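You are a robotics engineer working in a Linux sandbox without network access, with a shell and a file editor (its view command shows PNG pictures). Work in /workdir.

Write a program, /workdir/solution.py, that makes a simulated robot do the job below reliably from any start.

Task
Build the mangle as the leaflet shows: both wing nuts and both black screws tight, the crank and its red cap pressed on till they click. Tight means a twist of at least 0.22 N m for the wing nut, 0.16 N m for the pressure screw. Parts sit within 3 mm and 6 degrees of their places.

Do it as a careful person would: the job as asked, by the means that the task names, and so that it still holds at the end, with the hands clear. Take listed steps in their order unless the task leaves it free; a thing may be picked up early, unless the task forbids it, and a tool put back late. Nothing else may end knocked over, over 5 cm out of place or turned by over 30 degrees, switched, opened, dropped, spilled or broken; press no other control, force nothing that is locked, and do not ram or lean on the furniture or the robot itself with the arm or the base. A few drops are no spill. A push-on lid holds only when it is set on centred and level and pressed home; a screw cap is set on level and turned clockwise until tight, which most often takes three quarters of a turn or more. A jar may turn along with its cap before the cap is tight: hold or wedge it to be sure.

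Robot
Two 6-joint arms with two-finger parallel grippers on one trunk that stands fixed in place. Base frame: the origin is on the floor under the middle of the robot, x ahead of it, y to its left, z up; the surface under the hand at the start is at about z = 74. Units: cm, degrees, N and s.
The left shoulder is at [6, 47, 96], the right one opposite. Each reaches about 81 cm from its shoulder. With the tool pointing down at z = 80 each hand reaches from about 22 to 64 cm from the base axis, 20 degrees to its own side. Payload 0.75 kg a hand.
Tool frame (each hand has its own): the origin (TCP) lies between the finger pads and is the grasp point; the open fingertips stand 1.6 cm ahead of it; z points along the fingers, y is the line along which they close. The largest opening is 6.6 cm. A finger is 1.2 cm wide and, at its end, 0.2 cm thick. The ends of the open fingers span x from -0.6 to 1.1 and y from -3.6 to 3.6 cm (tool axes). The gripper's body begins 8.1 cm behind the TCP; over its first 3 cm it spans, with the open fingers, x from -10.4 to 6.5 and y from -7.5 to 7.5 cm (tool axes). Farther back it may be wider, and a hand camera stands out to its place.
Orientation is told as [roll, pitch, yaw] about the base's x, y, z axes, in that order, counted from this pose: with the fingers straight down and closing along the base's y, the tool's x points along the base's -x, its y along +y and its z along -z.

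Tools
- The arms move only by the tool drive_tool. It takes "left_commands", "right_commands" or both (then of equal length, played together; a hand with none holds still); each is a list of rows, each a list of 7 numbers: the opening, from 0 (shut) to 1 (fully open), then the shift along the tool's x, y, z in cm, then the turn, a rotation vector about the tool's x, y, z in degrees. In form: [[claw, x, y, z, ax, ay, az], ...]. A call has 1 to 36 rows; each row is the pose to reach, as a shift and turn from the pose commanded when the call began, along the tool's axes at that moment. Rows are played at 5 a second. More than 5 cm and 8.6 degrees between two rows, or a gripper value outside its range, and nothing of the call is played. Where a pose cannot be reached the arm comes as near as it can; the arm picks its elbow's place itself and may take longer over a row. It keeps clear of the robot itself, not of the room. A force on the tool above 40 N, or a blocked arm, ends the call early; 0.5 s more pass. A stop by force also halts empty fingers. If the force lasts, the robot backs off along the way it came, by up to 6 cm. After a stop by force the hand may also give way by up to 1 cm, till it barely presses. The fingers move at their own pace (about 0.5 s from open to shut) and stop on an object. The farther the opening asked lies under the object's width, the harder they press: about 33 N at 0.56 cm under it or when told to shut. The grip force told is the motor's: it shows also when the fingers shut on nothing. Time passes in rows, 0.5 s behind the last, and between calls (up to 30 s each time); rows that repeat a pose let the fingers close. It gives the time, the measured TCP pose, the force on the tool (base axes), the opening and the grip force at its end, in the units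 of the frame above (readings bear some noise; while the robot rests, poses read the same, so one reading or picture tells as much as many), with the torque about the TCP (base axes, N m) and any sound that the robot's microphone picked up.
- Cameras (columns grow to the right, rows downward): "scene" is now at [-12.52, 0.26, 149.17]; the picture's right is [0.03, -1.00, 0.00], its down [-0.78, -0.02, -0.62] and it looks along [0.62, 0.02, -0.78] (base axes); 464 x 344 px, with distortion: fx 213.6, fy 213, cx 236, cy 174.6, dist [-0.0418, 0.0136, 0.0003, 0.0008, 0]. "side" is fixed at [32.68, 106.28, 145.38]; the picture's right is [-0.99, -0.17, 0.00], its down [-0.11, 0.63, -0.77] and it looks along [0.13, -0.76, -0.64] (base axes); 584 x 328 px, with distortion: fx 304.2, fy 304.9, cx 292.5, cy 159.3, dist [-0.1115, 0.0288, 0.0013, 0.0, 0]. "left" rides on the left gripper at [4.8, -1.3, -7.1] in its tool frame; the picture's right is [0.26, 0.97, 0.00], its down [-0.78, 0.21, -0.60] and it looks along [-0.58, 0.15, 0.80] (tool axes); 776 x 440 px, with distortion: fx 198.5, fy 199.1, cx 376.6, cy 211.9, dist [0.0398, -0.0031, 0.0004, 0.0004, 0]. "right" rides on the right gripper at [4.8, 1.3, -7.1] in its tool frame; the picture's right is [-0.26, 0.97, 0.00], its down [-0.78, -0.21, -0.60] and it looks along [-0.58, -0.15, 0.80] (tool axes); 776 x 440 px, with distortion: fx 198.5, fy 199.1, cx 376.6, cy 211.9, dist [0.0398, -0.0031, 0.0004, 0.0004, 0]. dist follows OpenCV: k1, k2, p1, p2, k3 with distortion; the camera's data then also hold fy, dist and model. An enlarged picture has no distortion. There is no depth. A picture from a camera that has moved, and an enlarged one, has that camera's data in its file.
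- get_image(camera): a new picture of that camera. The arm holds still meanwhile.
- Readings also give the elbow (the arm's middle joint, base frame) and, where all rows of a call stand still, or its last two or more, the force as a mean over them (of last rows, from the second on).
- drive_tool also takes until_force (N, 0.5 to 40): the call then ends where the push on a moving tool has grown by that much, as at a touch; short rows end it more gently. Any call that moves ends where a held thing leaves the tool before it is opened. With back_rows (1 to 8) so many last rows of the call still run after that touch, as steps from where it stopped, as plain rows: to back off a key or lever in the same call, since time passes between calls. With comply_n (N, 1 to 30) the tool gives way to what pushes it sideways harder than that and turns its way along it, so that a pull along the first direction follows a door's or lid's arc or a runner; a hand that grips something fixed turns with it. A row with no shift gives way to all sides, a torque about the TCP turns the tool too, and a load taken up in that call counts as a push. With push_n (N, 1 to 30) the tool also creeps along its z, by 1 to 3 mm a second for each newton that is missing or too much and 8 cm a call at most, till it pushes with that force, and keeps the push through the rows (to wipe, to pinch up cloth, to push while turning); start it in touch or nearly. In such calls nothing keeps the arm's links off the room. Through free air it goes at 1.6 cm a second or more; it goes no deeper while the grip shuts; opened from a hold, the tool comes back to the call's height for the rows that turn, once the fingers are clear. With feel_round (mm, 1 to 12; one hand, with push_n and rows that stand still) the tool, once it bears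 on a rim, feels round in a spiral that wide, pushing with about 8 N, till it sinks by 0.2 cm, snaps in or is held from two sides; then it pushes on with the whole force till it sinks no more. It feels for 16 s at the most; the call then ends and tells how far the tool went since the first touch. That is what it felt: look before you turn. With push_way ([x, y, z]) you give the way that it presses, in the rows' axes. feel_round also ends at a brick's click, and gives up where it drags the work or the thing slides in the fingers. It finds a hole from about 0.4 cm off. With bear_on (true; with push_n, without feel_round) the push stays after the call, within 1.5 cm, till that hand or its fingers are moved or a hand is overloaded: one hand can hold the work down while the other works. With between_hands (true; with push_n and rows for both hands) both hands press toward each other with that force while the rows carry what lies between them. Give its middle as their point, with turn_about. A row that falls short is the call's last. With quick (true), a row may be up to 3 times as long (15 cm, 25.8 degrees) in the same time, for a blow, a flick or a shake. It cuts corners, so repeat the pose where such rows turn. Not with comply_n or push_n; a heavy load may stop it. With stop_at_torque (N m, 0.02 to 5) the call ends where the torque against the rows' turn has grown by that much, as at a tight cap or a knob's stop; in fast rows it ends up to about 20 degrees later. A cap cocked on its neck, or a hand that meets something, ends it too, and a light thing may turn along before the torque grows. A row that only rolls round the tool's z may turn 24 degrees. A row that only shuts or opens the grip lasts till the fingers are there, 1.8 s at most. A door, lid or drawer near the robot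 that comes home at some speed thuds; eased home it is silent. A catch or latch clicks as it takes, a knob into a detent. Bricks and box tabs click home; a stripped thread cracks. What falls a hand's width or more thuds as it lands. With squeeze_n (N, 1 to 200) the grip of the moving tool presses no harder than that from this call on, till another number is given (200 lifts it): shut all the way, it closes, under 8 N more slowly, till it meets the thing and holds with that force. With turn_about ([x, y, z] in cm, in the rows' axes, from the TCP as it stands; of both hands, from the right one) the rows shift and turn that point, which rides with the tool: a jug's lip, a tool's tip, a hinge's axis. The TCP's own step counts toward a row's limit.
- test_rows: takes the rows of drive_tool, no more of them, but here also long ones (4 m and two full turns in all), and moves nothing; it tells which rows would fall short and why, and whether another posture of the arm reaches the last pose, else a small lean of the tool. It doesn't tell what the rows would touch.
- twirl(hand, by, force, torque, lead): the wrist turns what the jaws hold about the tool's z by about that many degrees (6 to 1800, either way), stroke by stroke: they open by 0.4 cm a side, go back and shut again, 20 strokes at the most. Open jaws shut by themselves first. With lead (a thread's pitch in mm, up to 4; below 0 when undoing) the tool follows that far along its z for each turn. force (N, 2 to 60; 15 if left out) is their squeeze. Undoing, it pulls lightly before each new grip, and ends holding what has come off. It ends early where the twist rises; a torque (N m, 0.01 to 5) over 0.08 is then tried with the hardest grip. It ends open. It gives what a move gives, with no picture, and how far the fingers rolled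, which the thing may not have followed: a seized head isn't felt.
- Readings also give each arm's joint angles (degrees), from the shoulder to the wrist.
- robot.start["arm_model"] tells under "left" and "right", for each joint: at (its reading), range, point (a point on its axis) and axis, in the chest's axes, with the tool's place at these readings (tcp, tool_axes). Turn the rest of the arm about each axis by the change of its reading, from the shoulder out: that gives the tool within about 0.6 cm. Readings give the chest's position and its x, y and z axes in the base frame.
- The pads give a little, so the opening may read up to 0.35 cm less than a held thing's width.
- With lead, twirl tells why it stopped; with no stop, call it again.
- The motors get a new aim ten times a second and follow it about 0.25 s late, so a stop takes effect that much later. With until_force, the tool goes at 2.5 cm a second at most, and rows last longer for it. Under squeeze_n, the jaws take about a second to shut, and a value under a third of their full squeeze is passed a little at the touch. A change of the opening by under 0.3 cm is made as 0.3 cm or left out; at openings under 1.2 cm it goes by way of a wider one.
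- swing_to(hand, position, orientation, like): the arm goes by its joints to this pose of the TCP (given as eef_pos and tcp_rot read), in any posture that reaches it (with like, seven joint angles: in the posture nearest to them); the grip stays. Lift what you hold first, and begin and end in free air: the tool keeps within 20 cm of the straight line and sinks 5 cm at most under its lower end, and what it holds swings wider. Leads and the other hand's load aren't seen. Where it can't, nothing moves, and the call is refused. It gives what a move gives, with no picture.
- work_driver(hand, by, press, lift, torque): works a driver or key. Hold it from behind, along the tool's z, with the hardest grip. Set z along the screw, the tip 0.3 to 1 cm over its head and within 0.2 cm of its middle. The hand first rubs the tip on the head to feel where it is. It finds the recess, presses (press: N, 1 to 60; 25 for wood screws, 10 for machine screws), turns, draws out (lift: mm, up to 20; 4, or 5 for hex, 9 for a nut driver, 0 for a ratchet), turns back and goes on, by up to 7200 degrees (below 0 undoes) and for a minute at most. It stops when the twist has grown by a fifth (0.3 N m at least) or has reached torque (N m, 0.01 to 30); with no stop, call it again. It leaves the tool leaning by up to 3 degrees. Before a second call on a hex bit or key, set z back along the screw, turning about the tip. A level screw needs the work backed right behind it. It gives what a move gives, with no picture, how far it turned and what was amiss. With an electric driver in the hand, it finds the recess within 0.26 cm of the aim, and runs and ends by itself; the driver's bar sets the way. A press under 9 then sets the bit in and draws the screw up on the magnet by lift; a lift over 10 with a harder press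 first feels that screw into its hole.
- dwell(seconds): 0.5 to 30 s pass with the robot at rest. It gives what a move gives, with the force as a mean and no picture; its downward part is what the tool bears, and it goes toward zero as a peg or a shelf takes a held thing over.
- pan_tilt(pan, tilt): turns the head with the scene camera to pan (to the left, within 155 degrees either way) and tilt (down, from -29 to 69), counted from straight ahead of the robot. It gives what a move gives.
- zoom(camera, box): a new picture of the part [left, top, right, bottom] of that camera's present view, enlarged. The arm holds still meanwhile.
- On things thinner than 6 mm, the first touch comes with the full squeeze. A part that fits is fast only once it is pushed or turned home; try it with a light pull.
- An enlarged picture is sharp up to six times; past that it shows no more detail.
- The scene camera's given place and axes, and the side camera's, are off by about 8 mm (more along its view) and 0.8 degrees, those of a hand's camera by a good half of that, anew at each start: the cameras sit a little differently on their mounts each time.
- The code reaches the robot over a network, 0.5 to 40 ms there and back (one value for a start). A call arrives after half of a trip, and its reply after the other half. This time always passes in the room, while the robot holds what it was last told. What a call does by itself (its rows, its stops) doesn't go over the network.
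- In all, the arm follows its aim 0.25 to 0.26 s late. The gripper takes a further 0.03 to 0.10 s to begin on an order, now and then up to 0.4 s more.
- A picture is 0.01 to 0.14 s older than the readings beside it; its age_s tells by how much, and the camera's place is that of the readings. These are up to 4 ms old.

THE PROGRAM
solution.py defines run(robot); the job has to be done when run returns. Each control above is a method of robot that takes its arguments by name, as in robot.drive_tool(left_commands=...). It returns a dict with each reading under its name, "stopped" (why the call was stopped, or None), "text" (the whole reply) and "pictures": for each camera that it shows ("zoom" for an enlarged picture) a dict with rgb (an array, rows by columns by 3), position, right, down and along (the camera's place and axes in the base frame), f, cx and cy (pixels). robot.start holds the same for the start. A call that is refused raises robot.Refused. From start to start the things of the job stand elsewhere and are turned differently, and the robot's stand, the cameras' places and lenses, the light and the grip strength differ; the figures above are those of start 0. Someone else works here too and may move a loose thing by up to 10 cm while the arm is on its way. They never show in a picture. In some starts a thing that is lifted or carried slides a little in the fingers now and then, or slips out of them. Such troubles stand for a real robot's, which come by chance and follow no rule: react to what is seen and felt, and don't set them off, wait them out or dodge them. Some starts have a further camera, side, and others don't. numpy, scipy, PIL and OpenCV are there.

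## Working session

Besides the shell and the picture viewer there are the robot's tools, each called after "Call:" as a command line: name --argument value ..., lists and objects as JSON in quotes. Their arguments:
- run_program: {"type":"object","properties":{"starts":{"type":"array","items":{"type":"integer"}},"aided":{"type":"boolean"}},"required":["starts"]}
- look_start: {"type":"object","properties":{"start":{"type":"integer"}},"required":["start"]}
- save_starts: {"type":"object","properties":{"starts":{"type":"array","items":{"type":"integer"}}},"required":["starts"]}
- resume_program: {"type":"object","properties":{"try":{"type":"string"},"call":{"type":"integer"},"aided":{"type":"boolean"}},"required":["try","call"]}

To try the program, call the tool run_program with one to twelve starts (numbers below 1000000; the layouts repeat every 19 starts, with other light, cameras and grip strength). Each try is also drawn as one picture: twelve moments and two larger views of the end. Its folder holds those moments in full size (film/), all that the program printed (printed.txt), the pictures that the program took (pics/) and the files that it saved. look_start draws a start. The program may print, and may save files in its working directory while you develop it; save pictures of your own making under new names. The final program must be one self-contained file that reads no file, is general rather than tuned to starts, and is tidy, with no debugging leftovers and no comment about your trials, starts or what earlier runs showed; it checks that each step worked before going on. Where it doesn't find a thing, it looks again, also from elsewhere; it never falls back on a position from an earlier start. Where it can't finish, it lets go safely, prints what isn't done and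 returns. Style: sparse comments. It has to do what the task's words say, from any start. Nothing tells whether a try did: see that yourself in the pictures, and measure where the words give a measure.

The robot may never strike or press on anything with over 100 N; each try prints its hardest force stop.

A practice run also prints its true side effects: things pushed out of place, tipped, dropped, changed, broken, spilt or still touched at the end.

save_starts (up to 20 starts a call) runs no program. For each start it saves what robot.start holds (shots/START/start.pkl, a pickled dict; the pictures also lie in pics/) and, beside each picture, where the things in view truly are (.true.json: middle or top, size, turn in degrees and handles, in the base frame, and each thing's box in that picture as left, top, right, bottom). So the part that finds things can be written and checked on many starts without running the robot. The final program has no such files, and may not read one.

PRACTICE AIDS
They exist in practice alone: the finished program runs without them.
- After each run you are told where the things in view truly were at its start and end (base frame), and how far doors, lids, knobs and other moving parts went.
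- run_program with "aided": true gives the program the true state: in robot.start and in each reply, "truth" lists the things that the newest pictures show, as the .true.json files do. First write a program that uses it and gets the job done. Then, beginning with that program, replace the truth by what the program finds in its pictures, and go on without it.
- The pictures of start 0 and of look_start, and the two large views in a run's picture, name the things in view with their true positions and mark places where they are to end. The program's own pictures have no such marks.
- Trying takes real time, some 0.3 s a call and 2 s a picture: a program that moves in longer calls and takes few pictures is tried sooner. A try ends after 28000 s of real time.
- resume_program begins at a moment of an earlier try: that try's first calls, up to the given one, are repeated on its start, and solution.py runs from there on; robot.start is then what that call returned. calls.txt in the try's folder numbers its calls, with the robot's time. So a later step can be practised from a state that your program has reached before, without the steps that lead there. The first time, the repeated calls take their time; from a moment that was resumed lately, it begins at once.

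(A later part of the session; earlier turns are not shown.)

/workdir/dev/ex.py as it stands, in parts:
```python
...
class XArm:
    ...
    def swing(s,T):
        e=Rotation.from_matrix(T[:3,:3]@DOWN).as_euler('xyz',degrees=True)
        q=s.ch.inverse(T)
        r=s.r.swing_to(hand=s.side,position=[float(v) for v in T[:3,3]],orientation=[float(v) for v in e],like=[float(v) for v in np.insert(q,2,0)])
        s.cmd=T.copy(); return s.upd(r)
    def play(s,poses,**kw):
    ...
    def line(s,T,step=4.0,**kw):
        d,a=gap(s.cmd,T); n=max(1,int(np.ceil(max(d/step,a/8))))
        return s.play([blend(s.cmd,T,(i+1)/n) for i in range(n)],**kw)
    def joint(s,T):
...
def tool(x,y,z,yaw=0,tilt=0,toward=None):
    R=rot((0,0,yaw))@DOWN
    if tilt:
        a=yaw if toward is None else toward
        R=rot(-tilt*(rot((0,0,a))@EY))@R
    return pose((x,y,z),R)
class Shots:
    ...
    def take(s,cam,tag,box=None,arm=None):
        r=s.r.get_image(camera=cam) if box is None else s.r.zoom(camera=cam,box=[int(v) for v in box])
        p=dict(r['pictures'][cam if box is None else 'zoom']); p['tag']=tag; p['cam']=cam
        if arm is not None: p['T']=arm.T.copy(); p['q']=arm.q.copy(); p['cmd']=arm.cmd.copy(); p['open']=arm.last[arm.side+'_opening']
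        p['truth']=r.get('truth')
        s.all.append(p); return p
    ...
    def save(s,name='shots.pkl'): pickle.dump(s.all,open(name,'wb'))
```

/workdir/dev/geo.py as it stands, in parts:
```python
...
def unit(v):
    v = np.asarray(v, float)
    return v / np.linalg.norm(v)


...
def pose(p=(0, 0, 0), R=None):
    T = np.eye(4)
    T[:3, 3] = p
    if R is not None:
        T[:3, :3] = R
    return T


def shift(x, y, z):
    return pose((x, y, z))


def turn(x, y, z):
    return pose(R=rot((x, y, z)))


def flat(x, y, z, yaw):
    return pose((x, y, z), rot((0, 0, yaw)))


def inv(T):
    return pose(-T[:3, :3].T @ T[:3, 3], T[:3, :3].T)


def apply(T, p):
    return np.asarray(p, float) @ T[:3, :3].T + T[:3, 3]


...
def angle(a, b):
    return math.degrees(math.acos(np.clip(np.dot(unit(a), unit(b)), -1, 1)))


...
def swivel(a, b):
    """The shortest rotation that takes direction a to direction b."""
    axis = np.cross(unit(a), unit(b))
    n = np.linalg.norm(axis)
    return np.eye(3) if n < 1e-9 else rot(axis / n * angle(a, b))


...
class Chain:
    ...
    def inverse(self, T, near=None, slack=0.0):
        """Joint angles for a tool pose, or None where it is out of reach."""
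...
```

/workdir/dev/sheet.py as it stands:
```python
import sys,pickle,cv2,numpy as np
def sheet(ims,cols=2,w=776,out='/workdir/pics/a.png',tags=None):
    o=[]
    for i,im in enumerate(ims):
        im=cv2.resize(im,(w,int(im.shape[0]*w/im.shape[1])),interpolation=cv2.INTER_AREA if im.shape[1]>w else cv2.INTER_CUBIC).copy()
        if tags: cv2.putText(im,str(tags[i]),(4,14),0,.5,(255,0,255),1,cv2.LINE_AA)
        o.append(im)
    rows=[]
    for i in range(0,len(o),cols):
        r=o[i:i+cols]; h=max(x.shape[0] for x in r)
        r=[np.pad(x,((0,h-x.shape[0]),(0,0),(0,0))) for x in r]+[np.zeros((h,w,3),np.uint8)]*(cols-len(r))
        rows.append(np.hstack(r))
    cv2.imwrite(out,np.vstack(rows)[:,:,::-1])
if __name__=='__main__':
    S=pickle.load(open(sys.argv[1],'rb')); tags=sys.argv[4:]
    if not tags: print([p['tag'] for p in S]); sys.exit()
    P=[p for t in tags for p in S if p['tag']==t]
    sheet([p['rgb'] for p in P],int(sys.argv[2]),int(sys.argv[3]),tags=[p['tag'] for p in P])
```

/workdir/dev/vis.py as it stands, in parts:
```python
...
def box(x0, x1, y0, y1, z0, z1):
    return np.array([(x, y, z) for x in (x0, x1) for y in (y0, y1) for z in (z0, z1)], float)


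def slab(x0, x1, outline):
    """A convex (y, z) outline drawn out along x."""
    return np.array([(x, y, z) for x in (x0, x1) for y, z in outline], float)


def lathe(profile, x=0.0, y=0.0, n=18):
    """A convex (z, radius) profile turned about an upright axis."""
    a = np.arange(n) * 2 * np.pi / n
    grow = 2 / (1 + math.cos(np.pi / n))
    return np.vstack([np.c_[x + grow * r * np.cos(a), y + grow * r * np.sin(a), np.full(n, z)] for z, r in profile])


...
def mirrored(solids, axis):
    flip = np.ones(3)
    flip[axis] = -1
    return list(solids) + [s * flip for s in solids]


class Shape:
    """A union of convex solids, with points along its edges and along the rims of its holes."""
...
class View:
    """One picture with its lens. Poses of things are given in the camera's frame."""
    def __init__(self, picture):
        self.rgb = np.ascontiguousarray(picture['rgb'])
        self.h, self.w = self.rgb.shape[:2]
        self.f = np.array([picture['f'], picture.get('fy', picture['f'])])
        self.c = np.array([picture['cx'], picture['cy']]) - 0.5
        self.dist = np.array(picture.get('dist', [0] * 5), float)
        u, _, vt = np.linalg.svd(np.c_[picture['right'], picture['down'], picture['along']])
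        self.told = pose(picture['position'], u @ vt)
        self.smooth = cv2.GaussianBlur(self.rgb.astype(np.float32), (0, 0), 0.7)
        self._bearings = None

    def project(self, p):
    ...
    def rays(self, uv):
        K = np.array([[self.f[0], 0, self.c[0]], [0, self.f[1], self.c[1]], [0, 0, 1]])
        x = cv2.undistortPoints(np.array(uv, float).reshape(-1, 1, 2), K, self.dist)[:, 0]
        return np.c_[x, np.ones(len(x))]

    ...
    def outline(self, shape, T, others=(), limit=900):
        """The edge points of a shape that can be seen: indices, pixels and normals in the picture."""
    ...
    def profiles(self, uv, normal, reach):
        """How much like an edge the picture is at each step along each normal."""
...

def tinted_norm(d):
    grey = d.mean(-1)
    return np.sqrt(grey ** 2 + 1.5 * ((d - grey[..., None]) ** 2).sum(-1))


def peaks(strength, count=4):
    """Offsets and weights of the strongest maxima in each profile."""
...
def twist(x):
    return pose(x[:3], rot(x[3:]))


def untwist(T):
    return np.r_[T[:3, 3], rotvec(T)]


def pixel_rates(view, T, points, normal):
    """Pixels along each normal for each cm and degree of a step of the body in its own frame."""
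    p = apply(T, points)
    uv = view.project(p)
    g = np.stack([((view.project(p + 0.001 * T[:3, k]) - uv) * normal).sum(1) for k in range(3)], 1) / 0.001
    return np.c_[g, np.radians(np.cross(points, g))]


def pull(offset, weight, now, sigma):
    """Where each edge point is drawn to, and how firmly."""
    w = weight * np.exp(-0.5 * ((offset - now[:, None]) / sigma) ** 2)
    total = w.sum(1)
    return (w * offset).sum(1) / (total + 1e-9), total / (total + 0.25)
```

```bash
cd /workdir; cat >> dev/vis.py <<'E'


def spread(*sigmas):
    """The information matrix of independent errors."""
    return np.diag(1.0 / np.array(sigmas, float) ** 2)


def carry(T):
    """Maps a step in the frame T to the same step in T's parent frame."""
    R, (x, y, z) = T[:3, :3], T[:3, 3]
    A = np.zeros((6, 6))
    A[:3, :3] = A[3:, 3:] = R
    A[:3, 3:] = np.radians(np.array([[0, -z, y], [z, 0, -x], [-y, x, 0]]) @ R)
    return A


class Fit:
    def __init__(self, T, score=0.0, count=0, info=None):
        self.T, self.score, self.count = T, score, count
        self.info = np.zeros((6, 6)) if info is None else info


def refine(view, shape, T, prior, others=(), reaches=(10, 4), anchor=None):
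    """Fits a shape's pose to the edges in a picture; prior is the information on steps away from anchor."""
    anchor = T if anchor is None else anchor
    fit = Fit(T)
    for reach in reaches:
        i, uv, normal, rim = view.outline(shape, T, others)
        if len(i) < 12:
            return Fit(T)
        offset, weight = peaks(view.profiles(uv, normal, reach + 2))
        trust = np.where(rim, 1.0, 0.6) * min(1.0, 60 / len(i))
        points = shape.points[i]
        for sigma in np.geomspace(reach / 2, max(0.8, reach / 7), 7):
            now = ((view.project(apply(T, points)) - uv) * normal).sum(1)
            target, firm = pull(offset, weight, now, sigma)
            J = pixel_rates(view, T, points, normal)
            w = firm * trust / max(0.5, 0.5 * sigma) ** 2
            H = J.T @ (J * w[:, None])
            T = T @ twist(np.linalg.solve(H + prior, J.T @ (w * (target - now)) - prior @ untwist(inv(anchor) @ T)))
        now = ((view.project(apply(T, points)) - uv) * normal).sum(1)
        close = (weight * np.exp(-0.5 * ((offset - now[:, None]) / 1.3) ** 2)).max(1)
        fit = Fit(T, float(close @ trust / trust.sum()), len(i), H)
    return fit


def slide(view, shape, T, radius, others=(), keep=1):
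    """Tries a shape at every shift in the picture up to radius (pixels); gives the best poses with their scores."""
    i, uv, normal, rim = view.outline(shape, T, others, 250)
    if len(i) < 12:
        return [(0.0, T)]
    reach = int(radius * 1.42) + 2
    stride = max(1, int(radius / 14))
    maps = view.bearings(stride)
    k = np.round(np.arctan2(normal[:, 1], normal[:, 0]) / np.pi * len(maps)).astype(int) % len(maps)
    steps = np.arange(-(int(radius) // stride), int(radius) // stride + 1)
    u = np.clip(np.round((uv[:, 0, None] + 0.5) / stride - 0.5).astype(int) + steps + 1, 0, maps.shape[2] - 1)
    v = np.clip(np.round((uv[:, 1, None] + 0.5) / stride - 0.5).astype(int) + steps + 1, 0, maps.shape[1] - 1)
    trust = np.where(rim, 1.0, 0.5)
    score = np.tensordot(trust, maps[k[:, None, None], v[:, :, None], u[:, None, :]], 1) / trust.sum()
    score *= 1 - 0.15 * (steps[:, None] ** 2 + steps ** 2) / steps[-1] ** 2
    tops = np.argwhere(score == ndimage.maximum_filter(score, 5))
    tops = tops[np.argsort(-score[tuple(tops.T)])[:keep]]
    middle = np.median(uv, axis=0)
    here = view.rays(middle)[0]
    return [(float(score[a, b]), pose(R=swivel(here, view.rays(middle + stride * steps[[b, a]])[0])) @ T) for a, b in tops]
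E
python3 - <<'E'
s=open('/workdir/dev/vis.py').read()
s=s.replace("        self._bearings = None\n","        self._bearings = {}\n")
s=s.replace("    reach = int(radius * 1.42) + 2\n","")
s=s.replace('''

def tinted_norm(d):''','''
    def bearings(self, stride):
        """Edge strength for each of twelve directions, at a stride, with an empty border."""
        if stride not in self._bearings:
            image = self.smooth[:self.h // stride * stride, :self.w // stride * stride]
            image = cv2.resize(image, (self.w // stride, self.h // stride), interpolation=cv2.INTER_AREA)
            grey = image.mean(2, keepdims=True)
            level = cv2.blur(grey, (7, 7)) + 40
            image = np.dstack([grey, 1.22 * (image - grey)])
            gx, gy = (cv2.Sobel(image, cv2.CV_32F, a, 1 - a, scale=0.125) for a in (1, 0))
            xx, xy, yy = (gx * gx).sum(2), (gx * gy).sum(2), (gy * gy).sum(2)
            size = np.sqrt(np.hypot(xx - yy, 2 * xy)) / level
            size = size ** 2 / (size ** 2 + 0.03 ** 2)
            direction = np.arctan2(2 * xy, xx - yy)
            maps = [size * np.maximum(np.cos(direction - k * np.pi / 6), 0) ** 3 for k in range(12)]
            maps = np.array([cv2.GaussianBlur(m.astype(np.float32), (0, 0), 1.0) for m in maps])
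            self._bearings[stride] = np.pad(maps, ((0, 0), (1, 1), (1, 1)))
        return self._bearings[stride]


def tinted_norm(d):''')
open('/workdir/dev/vis.py','w').write(s)
E
cat > dev/pfit.py <<'E'
# multi-view fitting of model dimensions (development only)
import pickle,sys; sys.path.insert(0,'/workdir/dev')
from vis import *
from sheet import sheet
np.set_printoptions(precision=2,suppress=True,linewidth=200)
def load(f): return {p['tag']:p for p in pickle.load(open(f,'rb'))}
def draw(view,items,crop=True,scale=1.0,pad=20):
    im=cv2.resize(view.rgb,None,fx=scale,fy=scale,interpolation=cv2.INTER_CUBIC); allp=[]
    for k,(shape,T,others) in enumerate(items):
        i,uv,n,rim=view.outline(shape,T,others); allp.append(uv)
        for p,r in zip((uv+.5)*scale-.5,rim): cv2.circle(im,(int(p[0]*16),int(p[1]*16)),12,(255,0,255) if r else (255,255,0),-1,cv2.LINE_AA,4)
    if crop and len(allp[0]):
        a=allp[0]*scale; c=(a.min(0)+a.max(0))/2; h=(a.max(0)-a.min(0))/2+pad
        if crop=='sq': h[:]=h.max()
        im=im[max(0,int(c[1]-h[1])):int(c[1]+h[1]),max(0,int(c[0]-h[0])):int(c[0]+h[0])]
    return im
def verts(b):
    return np.vstack(list(b[0])+list(b[1]))
def pfit(build,P,views,Ts,others=None,step=.2,fixed=(),reaches=(8,5,3,3),prior=(3,3,3,8,8,8),psig=.5):
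    P=dict(P); keys=[k for k in P if k not in fixed]; Ts=[T.copy() for T in Ts]; A=[T.copy() for T in Ts]; K=len(keys); P0=dict(P)
    others=others or [()]*len(views)
    for reach in reaches:
        b=build(**P); sh=Shape(b[0],b[1],step); V0=verts(b)
        dV=np.array([(verts(build(**{**P,k:P[k]+.01}))-V0)/.01 for k in keys])
        a,bb,t=sh.links; dP=(1-t)*dV[:,a]+t*dV[:,bb]
        data=[]
        for v,T,o in zip(views,Ts,others):
            i,uv,n,rim=v.outline(sh,T,o,3000); data.append((i,uv,n,*peaks(v.profiles(uv,n,reach+2))))
        x=np.zeros(K)
        for sigma in np.geomspace(reach/2,max(.8,reach/5),6):
            N=K+6*len(views); H=np.zeros((N,N)); g=np.zeros(N); sc=[]
            H[:K,:K]+=np.eye(K)/psig**2; g[:K]-=np.array([P[k]-P0[k] for k in keys]+x)/psig**2
            for m,(v,(i,uv,n,off,wt)) in enumerate(zip(views,data)):
                pts=sh.points[i]+np.tensordot(x,dP[:,i],1)
                now=((v.project(apply(Ts[m],pts))-uv)*n).sum(1); tg,firm=pull(off,wt,now,sigma)
                Jp=pixel_rates(v,Ts[m],pts,n); J=np.c_[(dP[:,i]*Jp[None,:,:3]).sum(2).T,Jp]
                idx=np.r_[np.arange(K),K+6*m+np.arange(6)]
                H[np.ix_(idx,idx)]+=J.T@(J*firm[:,None]); g[idx]+=J.T@(firm*(tg-now))
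                pr=spread(*prior); H[np.ix_(idx[K:],idx[K:])]+=pr; g[idx[K:]]-=pr@untwist(inv(A[m])@Ts[m]); sc.append(firm.mean())
            d=np.linalg.solve(H,g); x+=d[:K]
            for m in range(len(views)): Ts[m]=Ts[m]@twist(d[K+6*m:][:6])
        for k,dx in zip(keys,x): P[k]+=dx
    sd=np.sqrt(np.diag(np.linalg.inv(H))[:K])
    print(', '.join(f'{k}={P[k]:.2f}'+('?' if s>.03 else '') for k,s in zip(keys,sd)),' firm',np.array(sc))
    b=build(**P)
    return P,Ts,Shape(b[0],b[1],step)
def frame_b(bx=12.2,by=7,bz=1.,xo=11.1,xi=9.9,py=4.6,su=1.5,sl=.8,zt=16.5,zc1=12.7,zc0=12,zs=4.8,zb=7,zb2=6,zb3=4.05,yb=8.6,rx=9,ry=5.5,rz=2,rt=.3,ys=3.05,zp=17.5,yp=6.8,zq=8.6,yf=6.2,zf=4.0,rs=.4,rp=.4,rq=.3,zz=19.6,ch=.2,cp=.2,cq=.2):
    wx=(xo+xi)/2
    half=[slab(xi,xo,[(sl,zs),(py,zs),(py,zc1),(su,zc1),(sl,zc0)]),box(xi,xo,su,py,zc1,zt),slab(xi,xo,[(py,zb3),(yb,zb2),(yb,zb),(py,zb)]),
          lathe([(zb,rq),(zq-cq,rq),(zq,rq-.1)],wx,yp,12)]
    wall=mirrored(half,1)+[box(xi,xo,-py,py,zf,zs),slab(xi,xo,[(-yf,bz),(yf,bz),(py,zf),(-py,zf)]),box(rx-rt,rx,-ry+rt,ry-rt,bz,rz)]
    s=mirrored(wall,0)+mirrored([box(-rx,rx,ry-rt,ry,bz,rz)],1)+[box(-bx,bx,-by,by,0,bz)]
    for k in (1,-1): s+=[lathe([(zt,rs),(zz-ch,rs),(zz,rs-.12)],k*wx,k*ys,12),lathe([(zt,rp),(zp-cp,rp),(zp,rp-.12)],k*wx,-k*ys,12)]
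    return s,[]
def defaults(f):
    import inspect
    return {k:float(v.default) for k,v in inspect.signature(f).parameters.items()}
E
cat > solution.py <<'E'
import sys; sys.path.insert(0,'/workdir/dev')
from ex import *
def run(robot):
    L=XArm(robot,'left'); R=XArm(robot,'right'); S=Shots(robot)
    fr=[t for t in robot.start['truth'] if t['name']=='mangle frame'][0]
    F=flat(*fr['centre'][:2],74,fr['yaw']); rng=np.random.default_rng(1)
    L.swing(tool(30,40,105,0)); R.swing(tool(25,-45,105,0))
    for A in (L,R):
        for g in (0,.15,.35,.6,1):
            A.grip=g; A.play([A.cmd]*4); S.take(A.side,f'{A.side}_g{g}',arm=A); S.take(A.side,f'{A.side}_gz{g}',[200,70,580,290],arm=A)
    for A,n in ((L,45),(R,25)):
        k=0
        while k<n:
            p=np.r_[rng.uniform(25,62),rng.uniform(-5,50) if A is L else rng.uniform(-25,15),rng.uniform(84,110)]
            T=tool(*p,rng.uniform(-130,130),rng.choice([0,0,15,30]),rng.uniform(-60,60))
            loc=apply(inv(F),p)
            if abs(loc[0])<26 and abs(loc[1])<22 and p[2]<99: continue
            if p[0]>58 and p[2]<104: continue
            if A.ch.inverse(T,slack=1) is None or A.ch.inverse(pose(np.r_[p[:2],104],T[:3,:3]),slack=.5) is None: continue
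            cam=apply(T,[4.8,0,-7.1]); al=T[:3,:3]@np.array([-.58,0,.8])
            if angle(apply(F,(0,0,8))-cam,al)>(38 if A is L else 50): continue
            k+=1
            A.line(pose(np.r_[A.cmd[:2,3],104],A.cmd[:3,:3])) if A.cmd[2,3]<103 else 0
            A.joint(pose(np.r_[p[:2],104],T[:3,:3])); A.line(T); A.play([T])
            S.take(A.side,f'{A.side}{k}',arm=A)
            if k%5==0:
                for j in range(3):
                    A.line(A.cmd@shift(*rng.uniform(-1,1,2),rng.uniform(-1,0))@turn(*rng.uniform(-2,2,3))); S.take(A.side,f'{A.side}{k}_{j}',arm=A)
                S.take(A.side,f'{A.side}{k}_z',[200,70,580,290],arm=A)
        A.line(pose(np.r_[A.cmd[:2,3],104],A.cmd[:3,:3])); A.joint(tool(25,45 if A is L else -45,105))
    S.save(); pickle.dump({k:v for k,v in robot.start.items() if k!='pictures'},open('start.pkl','wb'))
E
```

```text
(no output)
```

Call:
run_program --starts '[0,3]' --aided true

```text
start 0: the program crashed; ended at 267 s after 296 calls; force stops 0; side effects: none; picture: runs/007_start0/film.png
truly, at the start (base frame, cm): mangle frame middle [55.0, 18.3, 83.8], turned -76.0 degrees; drip pan middle [63.8, -14.0, 75.0], turned -63.0 degrees; drive roller middle [44.7, 38.4, 76.8], turned -92.0 degrees; pressure roller middle [43.5, 46.1, 76.8], turned -92.0 degrees; top bar middle [35.6, 16.8, 75.3], turned -96.0 degrees; brass bearing middle [32.2, 0.1, 75.1], turned -85.0 degrees; sliding bearing middle [40.4, 1.4, 75.7], turned -98.0 degrees; coil spring middle [39.9, -11.9, 75.4], turned -96.0 degrees; spring button middle [34.6, -12.5, 74.7], turned -92.0 degrees; feed board middle [62.6, 56.1, 74.5], turned 6.0 degrees; brass bearing middle [31.9, -5.5, 75.1], turned -104.0 degrees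; sliding bearing middle [38.6, -5.5, 75.7], turned -114.0 degrees; coil spring middle [36.9, -17.0, 75.4], turned -90.0 degrees; spring button middle [44.0, -24.0, 74.7], turned -64.0 degrees; feed board middle [48.4, 67.7, 74.5], turned -2.0 degrees; wing nut middle [46.4, -0.5, 75.0], turned -2.0 degrees
truly, at the end (base frame, cm): mangle frame middle [55.0, 18.3, 83.8], turned -76.0 degrees; drip pan middle [63.8, -14.0, 75.0], turned -63.0 degrees; drive roller middle [44.7, 38.4, 76.8], turned -92.0 degrees; pressure roller middle [43.5, 46.1, 76.8], turned -92.0 degrees; top bar middle [35.6, 16.8, 75.3], turned -96.0 degrees; brass bearing middle [32.2, 0.1, 75.1], turned -85.0 degrees; sliding bearing middle [40.4, 1.4, 75.7], turned -98.0 degrees; coil spring middle [39.9, -11.9, 75.4], turned -96.0 degrees; spring button middle [34.6, -12.5, 74.7], turned -92.0 degrees; feed board middle [62.6, 56.1, 74.5], turned 6.0 degrees; brass bearing middle [31.9, -5.5, 75.1], turned -104.0 degrees; sliding bearing middle [38.6, -5.5, 75.7], turned -114.0 degrees; coil spring middle [36.9, -17.0, 75.4], turned -90.0 degrees; feed board middle [48.4, 67.7, 74.5], turned -2.0 degrees; wing nut middle [46.4, -0.5, 75.0], turned -2.0 degrees; pressure screw middle [45.2, -12.1, 77.6], turned -75.0 degrees
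Traceback (most recent call last):
  File "solution.py", line 30, in run
    A.line(pose(np.r_[A.cmd[:2,3],104],A.cmd[:3,:3])); A.joint(tool(25,45 if A is L else -45,105))
                                                       ~~~~~~~^^^^^^^^^^^^^^^^^^^^^^^^^^^^^^^^^^^^
  File "/workdir/dev/ex.py", line 33, in joint
    P=[s.ch.forward(q0+(q1-q0)*i/n) for i in range(n+1)]
                        ~~^~~
TypeError: unsupported operand type(s) for -: 'float' and 'NoneType'

start 3: the program ran to its end; ended at 368 s after 444 calls; force stops 0; side effects: none; picture: runs/007_start3/film.png
truly, at the start (base frame, cm): mangle frame middle [47.1, 16.1, 83.8], turned -86.0 degrees; drip pan middle [54.2, -18.2, 75.0], turned -91.0 degrees; drive roller middle [45.2, 35.1, 76.8], turned -90.0 degrees; pressure roller middle [43.8, 42.7, 76.8], turned -90.0 degrees; top bar middle [28.8, 18.6, 75.3], turned -90.0 degrees; brass bearing middle [28.5, -1.1, 75.1], turned -116.0 degrees; sliding bearing middle [35.3, -3.8, 75.7], turned -97.0 degrees; coil spring middle [33.9, -17.3, 75.4], turned -64.0 degrees; spring button middle [24.4, -17.7, 74.7], turned -75.0 degrees; feed board middle [48.0, 51.3, 74.5], turned -2.0 degrees; brass bearing middle [28.2, -7.7, 75.1], turned -85.0 degrees; sliding bearing middle [35.5, -9.5, 75.7], turned -72.0 degrees; coil spring middle [29.4, -16.3, 75.4], turned -67.0 degrees; spring button middle [30.3, -26.8, 74.7], turned -63.0 degrees; feed board middle [52.5, 64.6, 74.5], turned -18.0 degrees; wing nut middle [40.1, 0.6, 75.0], turned -9.0 degrees
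truly, at the end (base frame, cm): mangle frame middle [47.1, 16.1, 83.8], turned -86.0 degrees; drip pan middle [54.2, -18.2, 75.0], turned -91.0 degrees; drive roller middle [45.2, 35.1, 76.8], turned -90.0 degrees; pressure roller middle [43.8, 42.7, 76.8], turned -90.0 degrees; top bar middle [28.8, 18.6, 75.3], turned -90.0 degrees; brass bearing middle [28.5, -1.1, 75.1], turned -116.0 degrees; sliding bearing middle [35.3, -3.8, 75.7], turned -97.0 degrees; coil spring middle [33.9, -17.3, 75.4], turned -64.0 degrees; spring button middle [24.4, -17.7, 74.7], turned -75.0 degrees; feed board middle [48.0, 51.3, 74.5], turned -2.0 degrees; brass bearing middle [28.2, -7.7, 75.1], turned -85.0 degrees; sliding bearing middle [35.5, -9.5, 75.7], turned -72.0 degrees; coil spring middle [29.4, -16.3, 75.4], turned -67.0 degrees; spring button middle [30.3, -26.8, 74.7], turned -63.0 degrees; feed board middle [52.5, 64.6, 74.5], turned -18.0 degrees; wing nut middle [40.1, 0.6, 75.0], turned -9.0 degrees
```

```bash
ls /workdir/runs; df -h /workdir | tail -1; du -sh /workdir/runs
```

```text
002_start0
003_start0
004_start0
005_start0
006_start0
007_start0
007_start3
/dev/vda        252G  1.8G   80G   3% /
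302M	/workdir/runs
```

```bash
cd /workdir; cat > dev/t1.py <<'E'
from pfit import *
S=load('/workdir/runs/007_start3/shots.pkl'); F=flat(47.1,16.1,74,-86)
b=frame_b(); t=time.time(); sh=Shape(b[0],b[1],.3); print(len(sh.points),time.time()-t)
def locate(p,F):
    v=View(p); T0=inv(v.told)@F; best=None
    for sc,T in slide(v,sh,T0,v.f[0]*.12,keep=3):
        f=refine(v,sh,T,spread(2,2,2,4,4,4),reaches=(16,8,4))
        if best is None or f.score>best.score: best=f
    return v,best
out={}
t=time.time()
for k,p in S.items():
    if '_g' in k: continue
    v,f=locate(p,F); out[k]=f
    if k[-2]!='_' and int(k.strip('leftright'))%3==0: print(k,'%.2f'%f.score,f.count,untwist(inv(v.told)@F@inv(f.T)))
print((time.time()-t)/len(out))
pickle.dump({k:(f.T,f.score) for k,f in out.items()},open('/workdir/dev/fr3.pkl','wb'))
ks=[k for k in out if k.startswith('left') and (k[-2]!='_' or k[-1]=='z')]
ks=sorted(ks,key=lambda k:-out[k].score)[:40]
P,Ts,sh2=pfit(frame_b,defaults(frame_b),[View(S[k]) for k in ks],[out[k].T for k in ks],step=.25,fixed=('bx',),reaches=(5,3,3))
zs=[i for i,k in enumerate(ks) if k[-1]=='z'][:4]
sheet([draw(View(S[ks[i]]),[(sh2,Ts[i],())],crop=False) for i in zs])
E
cd dev; python3 t1.py
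```

```text
3580 0.07533693313598633
left3 0.43 1504 [-1.01  1.11 -0.58  2.06 -0.68 -1.66]
left6 0.23 1374 [-1.13  0.64 -0.48  0.9   1.5   2.29]
left9 0.39 998 [-0.42  0.31 -0.68  0.15 -1.29  0.19]
left12 0.43 1338 [ 0.23  1.14 -0.71  2.41 -1.03  0.89]
left15 0.50 1583 [ 0.02  0.86 -0.39  1.57  0.35  1.65]
left18 0.52 1625 [ 0.25  0.77 -0.27  2.14 -0.7   0.74]
left21 0.38 1414 [-0.18  0.25 -0.3   1.26 -0.56  1.43]
left24 0.49 1571 [-0.13  0.53 -0.19  0.39  1.03  1.68]
left27 0.52 1486 [ 0.25  0.8  -0.42  1.73 -2.26  0.38]
left30 0.51 1588 [ 0.05  0.64  0.17 -1.32 -1.29  1.86]
left33 0.44 1546 [ 0.34  0.83  0.08  1.87 -0.6   1.75]
left36 0.38 1555 [ 0.18  0.13  0.42 -1.23 -2.25 -0.73]
left39 0.53 1328 [ 0.18  0.96 -0.7   1.9  -1.51  0.74]
left42 0.55 1630 [-0.16  0.77 -0.15  0.27  0.68  1.82]
left45 0.44 1626 [-0.63  0.21  0.23 -1.64  0.05  1.58]
right3 0.60 1509 [-0.15  0.22 -0.73  2.28  0.59 -3.82]
right6 0.30 1466 [ 1.85  2.08  0.6   5.27 -0.53 -2.25]
right9 0.61 1478 [-0.66  0.04 -0.59  3.34  2.06 -2.76]
right12 0.36 1371 [-0.33  0.32 -0.68  2.11  0.53 -3.87]
right15 0.57 1374 [ 0.02  0.03 -0.96  2.39  2.11 -2.35]
right18 0.42 1469 [-0.33  0.26  0.07  3.08  0.96 -3.36]
right21 0.45 1467 [-0.13  0.02 -0.78  2.5   2.18 -2.55]
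right24 0.56 1236 [-0.18 -0.38 -0.89  2.2   2.59 -2.07]
0.166870359390501
by=7.44, bz=0.86, xo=11.17, xi=9.81, py=4.55, su=1.51, sl=0.85, zt=15.79, zc1=11.94, zc0=11.07, zs=3.97, zb=6.46, zb2=6.00, zb3=4.09, yb=8.58, rx=8.93, ry=5.17, rz=1.47, rt=-0.03, ys=3.10, zp=17.22?, yp=6.79, zq=7.86, yf=6.36, zf=3.80, rs=0.38, rp=0.36, rq=0.34, zz=18.98, ch=0.20, cp=0.48?, cq=0.34?  firm [0.58 0.6  0.56 0.68 0.58 0.61 0.52 0.6  0.54 0.65 0.6  0.54 0.62 0.64 0.63 0.62 0.6  0.62 0.59 0.64 0.64 0.64 0.44 0.63 0.63 0.58 0.65 0.47 0.53 0.53 0.57 0.46 0.59 0.59 0.48 0.48 0.51 0.49 0.43
 0.55]
```

View /workdir/pics/a.png

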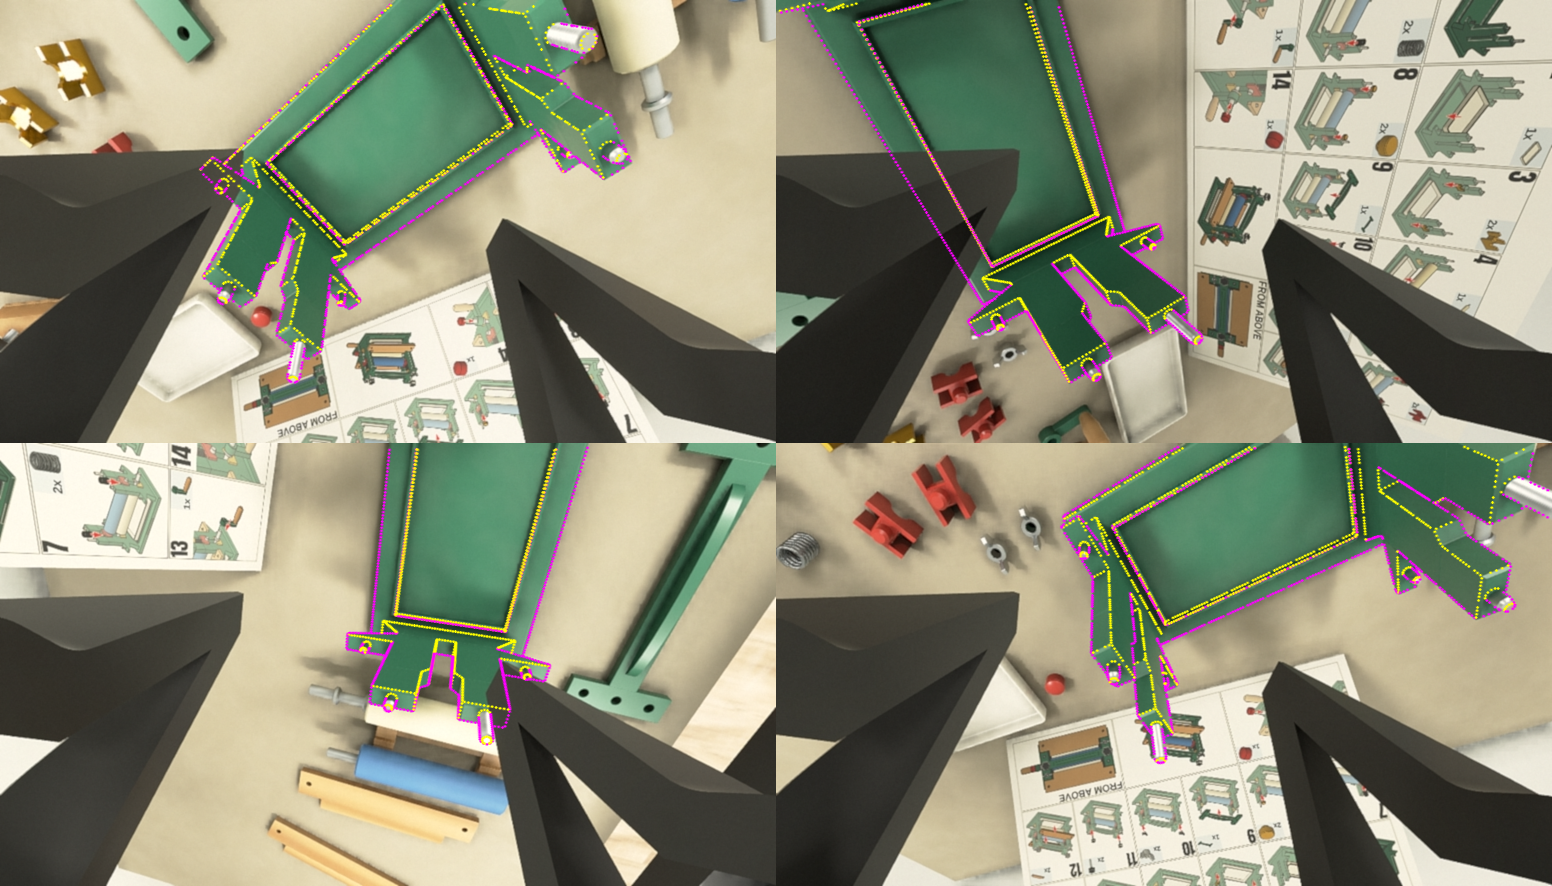

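```bash
cd /workdir; cat >> dev/ex.py <<'E'
def mosaic(S,cam,tag,point,half,arm=None,zoom=5.0):
    p=S.take(cam,tag+'_full',arm=arm)
    v=np.array(point)-p['position']; x,y,z=v@p['right'],v@p['down'],v@p['along']
    u,w=p['cx']+p['f']*x/z,p['cy']+p['f']*y/z; h=p['f']*half/z; H,W=p['rgb'].shape[:2]
    x0,y0,x1,y1=max(0,u-h),max(0,w-h),min(W,u+h),min(H,w+h)
    tw,th=W/zoom,H/zoom; f=p['f']*zoom
    nx,ny=int(np.ceil((x1-x0)/tw/.9)),int(np.ceil((y1-y0)/th/.9))
    ow,oh=int((x1-x0)*zoom),int((y1-y0)*zoom); cx,cy=(p['cx']-x0)*zoom,(p['cy']-y0)*zoom
    acc=np.zeros((oh,ow,3),np.float32); ws=np.zeros((oh,ow),np.float32)+1e-6
    for a in (np.linspace(x0,x1-tw,nx) if nx>1 else [np.clip(u-tw/2,0,W-tw)]):
        for b in (np.linspace(y0,y1-th,ny) if ny>1 else [np.clip(w-th/2,0,H-th)]):
            q=S.r.zoom(camera=cam,box=[int(max(a,0)),int(max(b,0)),int(a+tw),int(b+th)])['pictures']['zoom']; s=f/q['f']
            M=np.array([[s,0,cx-.5-(q['cx']-.5)*s],[0,s,cy-.5-(q['cy']-.5)*s]])
            hh,ww=q['rgb'].shape[:2]; m=np.minimum.outer(np.minimum(np.arange(hh),np.arange(hh)[::-1]),np.minimum(np.arange(ww),np.arange(ww)[::-1])).astype(np.float32)
            m=cv2.warpAffine(np.maximum(m-2,0),M,(ow,oh)); acc+=cv2.warpAffine(q['rgb'],M,(ow,oh),flags=cv2.INTER_CUBIC)*m[...,None]; ws+=m
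    o={k:v for k,v in p.items() if k not in('dist','fy')}; o.update(rgb=(acc/ws[...,None]).astype(np.uint8),f=f,cx=cx,cy=cy,tag=tag); S.all.append(o); return o
def aim(side,cam,target,up=0):
    # tool pose that puts the camera at cam with target a little above the picture's middle
    d=unit(np.array(target,float)-cam); az=math.degrees(math.atan2(d[1],d[0])); el=math.degrees(math.asin(-d[2]))
    T=tool(0,0,0,az,(90-el)-up); T[:3,3]=np.array(cam)-T[:3,:3]@np.array([4.8,-1.3 if side=='left' else 1.3,-7.1]); return T
def hop(A,T,z=103):
    if A.ch.inverse(T) is None: print('cannot',T[:3,3]); return False
    for zz in (z,z-4,z-8):
        if A.cmd[2,3]>=zz: break
        U=pose(np.r_[A.cmd[:2,3],zz],A.cmd[:3,:3])
        if A.ch.inverse(U) is not None: A.line(U); break
    for zz in (z,z-4,z-8,T[2,3]):
        U=pose(np.r_[T[:2,3],max(zz,T[2,3])],T[:3,:3])
        if A.ch.inverse(U) is not None: A.joint(U); break
    A.joint(T); A.play([T]); return True
E
cat > solution.py <<'E'
import sys; sys.path.insert(0,'/workdir/dev')
from ex import *
def run(robot):
    L=XArm(robot,'left'); R=XArm(robot,'right'); S=Shots(robot)
    F=flat(47.1,16.1,74,-86)
    L.swing(tool(30,50,105,0)); R.swing(tool(25,-45,105,0))
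    mosaic(S,'scene','f_sc',apply(F,(0,0,9)),17,zoom=6); mosaic(S,'side','f_sd',apply(F,(0,0,9)),15,zoom=6)
    for i,c in enumerate([(-30,0,18),(-26,-14,17),(-8,-24,19),(0,-10,33),(-22,4,28)]):
        if hop(L,aim('left',apply(F,c),apply(F,(0,0,9)),12)): mosaic(S,'left',f'fl{i}',apply(F,(0,0,9)),16,L,3.5)
    for i,(c,t,h) in enumerate([((25,45,92),(45,39,77),17),((42,62,95),(45,39,77),17),((45,40,100),(45,39,77),17),((48,52,100),(50,56,75),17),((24,36,88),(29,18.6,75),14),((22,18,98),(29,18.6,75),14)]):
        if hop(L,aim('left',c,t,10)): mosaic(S,'left',f'pl{i}',t,h,L,3.5)
    hop(L,tool(25,50,105))
    for i,c in enumerate([(30,0,17),(26,-14,18)]):
        if hop(R,aim('right',apply(F,c),apply(F,(0,0,9)),12)): mosaic(S,'right',f'fr{i}',apply(F,(0,0,9)),16,R,3.5)
    for i,(c,t,h) in enumerate([((30,-8,94),(32,-6,75),9),((28,-20,94),(29,-20,75),9),((38,-14,96),(43,-14,75),12),((15,-14,87),(32,-12,75),14),((32,-36,86),(34,-16,75),12),((40,-32,88),(44,-10,75),12),((38,-4,95),(43,-2,75),8),((44,-22,96),(54,-18,75),12)]):
        if hop(R,aim('right',c,t,10),95): mosaic(S,'right',f'pr{i}',t,h,R,4.5)
    S.save()
    seen={}
    for p in S.all:
        for t in p['truth'] or []: seen[(t['name'],tuple(t['centre']))]=t
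    for t in seen.values():
        if t['name'] not in [u['name'] for u in robot.start['truth'] if u['name']!='wing nut']: print(t)
E
```

```text
(no output)
```

Call:
run_program --starts '[3]' --aided true

```text
start 3: the program ran to its end; ended at 132 s after 237 calls; force stops 0; side effects: none; picture: runs/008_start3/film.png
truly, at the start (base frame, cm): mangle frame middle [47.1, 16.1, 83.8], turned -86.0 degrees; drip pan middle [54.2, -18.2, 75.0], turned -91.0 degrees; drive roller middle [45.2, 35.1, 76.8], turned -90.0 degrees; pressure roller middle [43.8, 42.7, 76.8], turned -90.0 degrees; top bar middle [28.8, 18.6, 75.3], turned -90.0 degrees; brass bearing middle [28.5, -1.1, 75.1], turned -116.0 degrees; sliding bearing middle [35.3, -3.8, 75.7], turned -97.0 degrees; coil spring middle [33.9, -17.3, 75.4], turned -64.0 degrees; spring button middle [24.4, -17.7, 74.7], turned -75.0 degrees; feed board middle [48.0, 51.3, 74.5], turned -2.0 degrees; brass bearing middle [28.2, -7.7, 75.1], turned -85.0 degrees; sliding bearing middle [35.5, -9.5, 75.7], turned -72.0 degrees; coil spring middle [29.4, -16.3, 75.4], turned -67.0 degrees; spring button middle [30.3, -26.8, 74.7], turned -63.0 degrees; feed board middle [52.5, 64.6, 74.5], turned -18.0 degrees; wing nut middle [40.1, 0.6, 75.0], turned -9.0 degrees
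truly, at the end (base frame, cm): mangle frame middle [47.1, 16.1, 83.8], turned -86.0 degrees; drip pan middle [54.2, -18.2, 75.0], turned -91.0 degrees; drive roller middle [45.2, 35.1, 76.8], turned -90.0 degrees; pressure roller middle [43.8, 42.7, 76.8], turned -90.0 degrees; top bar middle [28.8, 18.6, 75.3], turned -90.0 degrees; brass bearing middle [28.5, -1.1, 75.1], turned -116.0 degrees; sliding bearing middle [35.3, -3.8, 75.7], turned -97.0 degrees; coil spring middle [33.9, -17.3, 75.4], turned -64.0 degrees; spring button middle [24.4, -17.7, 74.7], turned -75.0 degrees; feed board middle [48.0, 51.3, 74.5], turned -2.0 degrees; brass bearing middle [28.2, -7.7, 75.1], turned -85.0 degrees; sliding bearing middle [35.5, -9.5, 75.7], turned -72.0 degrees; coil spring middle [29.4, -16.3, 75.4], turned -67.0 degrees; spring button middle [30.3, -26.8, 74.7], turned -63.0 degrees; feed board middle [52.5, 64.6, 74.5], turned -18.0 degrees; wing nut middle [40.1, 0.6, 75.0], turned -9.0 degrees
{'name': 'wing nut', 'centre': [40.1, 0.6, 75.0], 'size': [3.4, 1.6, 2.0], 'yaw': -9.0, 'tilt': 0, 'foot_top_z': [74.0, 76.0]}
```

```bash
cd /workdir; python3 dev/sheet.py runs/008_start3/shots.pkl 2 776 fl0 fl2 fr0 fr1
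```

```text
(no output)
```

View /workdir/pics/a.png

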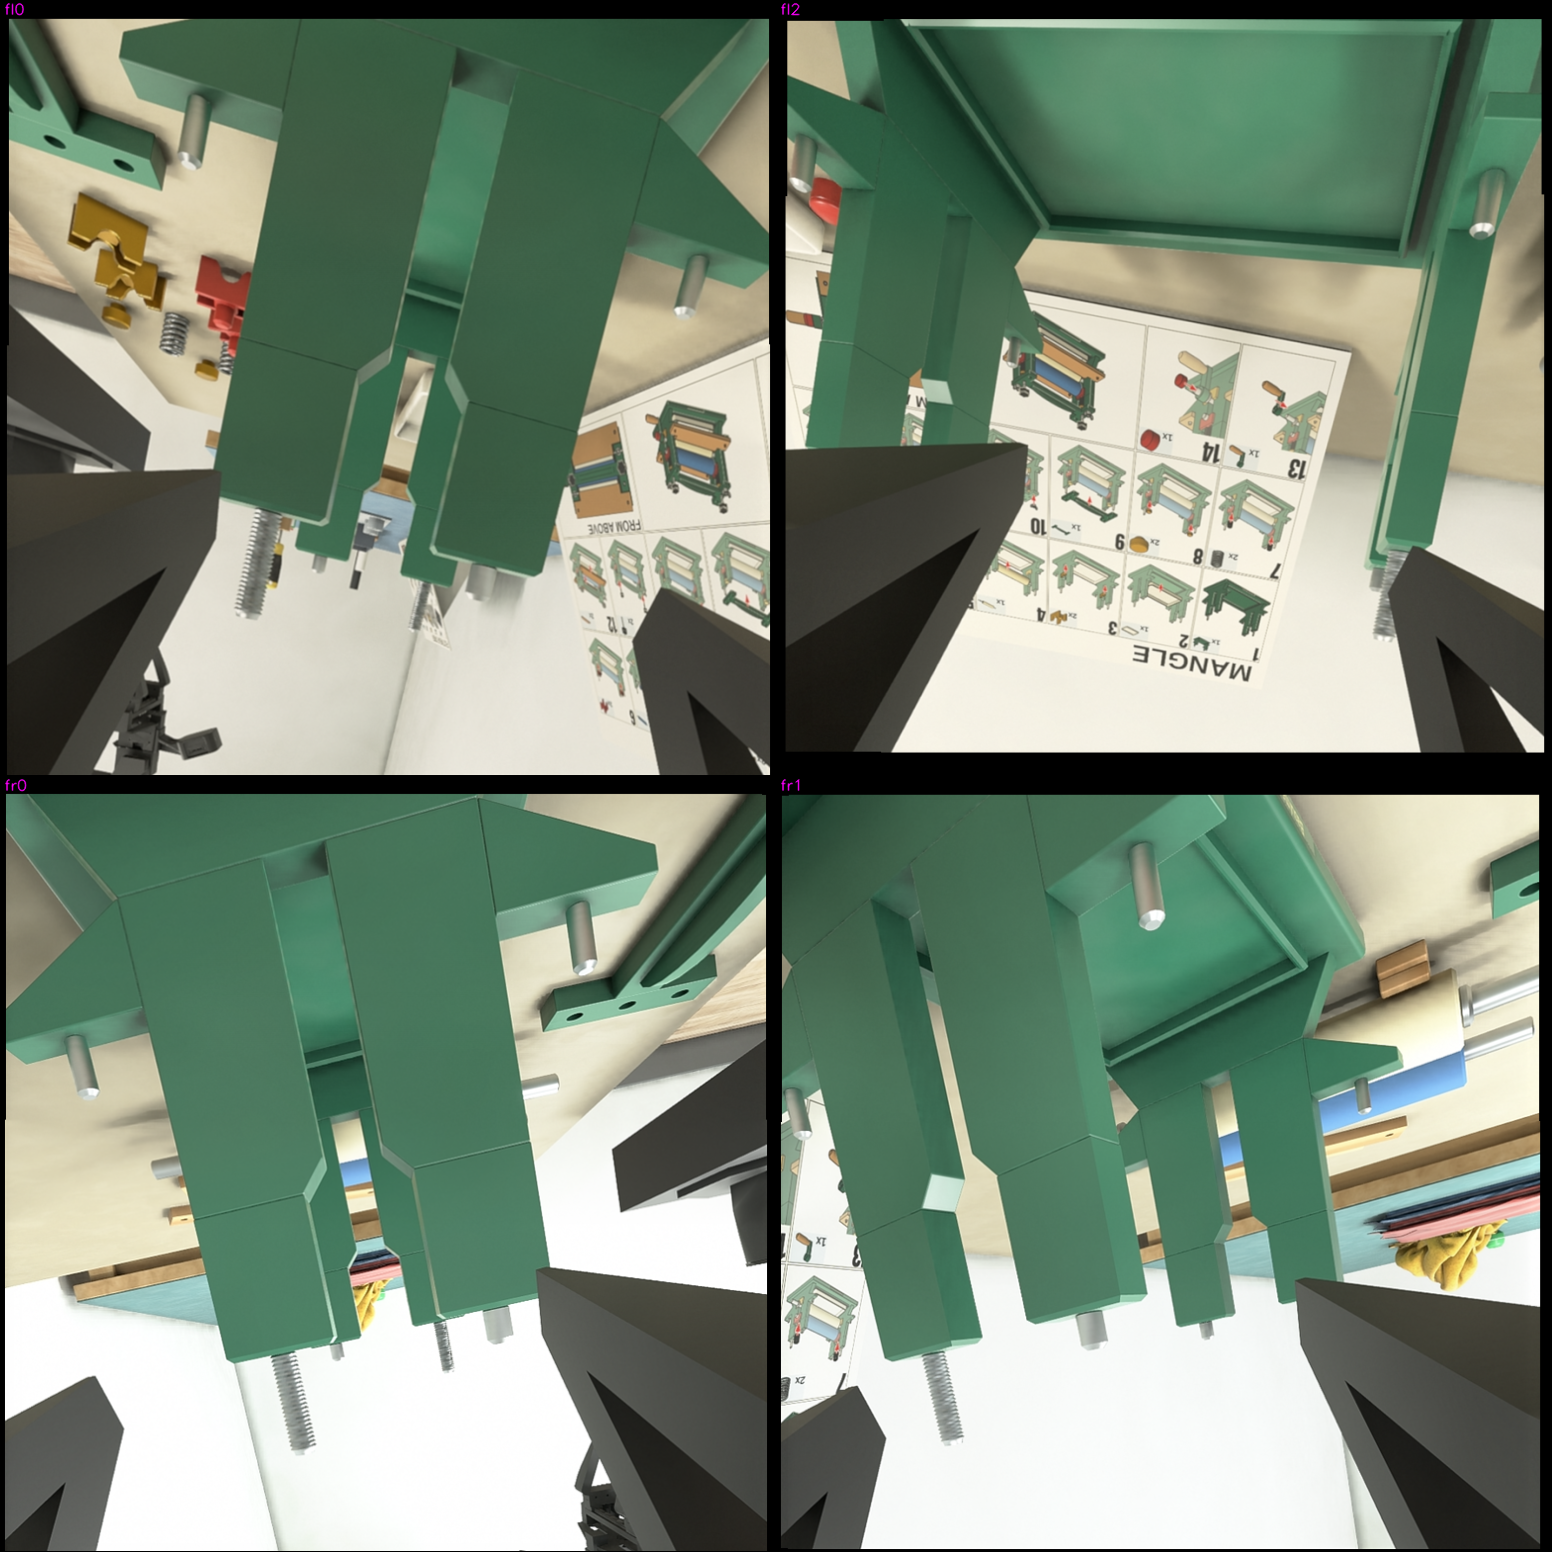

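```bash
cd /workdir; python3 - <<'E'
import sys; sys.path.insert(0,'dev')
from pfit import *
S=load('runs/007_start3/shots.pkl')
ks=['left_gz0','left_gz0.35','left_gz1','left_g1']
sheet([(255*(S[k]['rgb']/255.)**.6).astype(np.uint8) for k in ks],2,776,tags=ks)
for k in S:
    if '_gz' in k: print(k,S[k]['open'],S[k]['f'],S[k]['cx'],S[k]['cy'],S[k]['rgb'].shape)
for k in ('left_gz0','right_gz0'): print(np.round(inv(S[k]['T'])@View(S[k]).told,4).tolist())
E
```

```text
left_gz0 0.0 406.1 363.2 284.2 (443, 776, 3)
left_gz0.15 0.99 406.1 363.2 284.2 (443, 776, 3)
left_gz0.35 2.32 406.1 363.2 284.2 (443, 776, 3)
left_gz0.6 3.99 406.1 363.2 284.2 (443, 776, 3)
left_gz1 6.61 406.1 363.2 284.2 (443, 776, 3)
right_gz0 0.0 406.1 363.2 284.2 (443, 776, 3)
right_gz0.15 0.99 406.1 363.2 284.2 (443, 776, 3)
right_gz0.35 2.32 406.1 363.2 284.2 (443, 776, 3)
right_gz0.6 3.99 406.1 363.2 284.2 (443, 776, 3)
right_gz1 6.61 406.1 363.2 284.2 (443, 776, 3)
[[0.2574, -0.775, -0.5772, 4.9449], [0.9663, 0.2066, 0.1535, -1.3252], [0.0003, -0.5972, 0.8021, -7.1195], [0.0, 0.0, 0.0, 1.0]]
[[-0.2536, -0.7762, -0.5772, 4.7952], [0.9673, -0.2033, -0.1516, 1.205], [0.0003, -0.5968, 0.8024, -7.1644], [0.0, 0.0, 0.0, 1.0]]
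```

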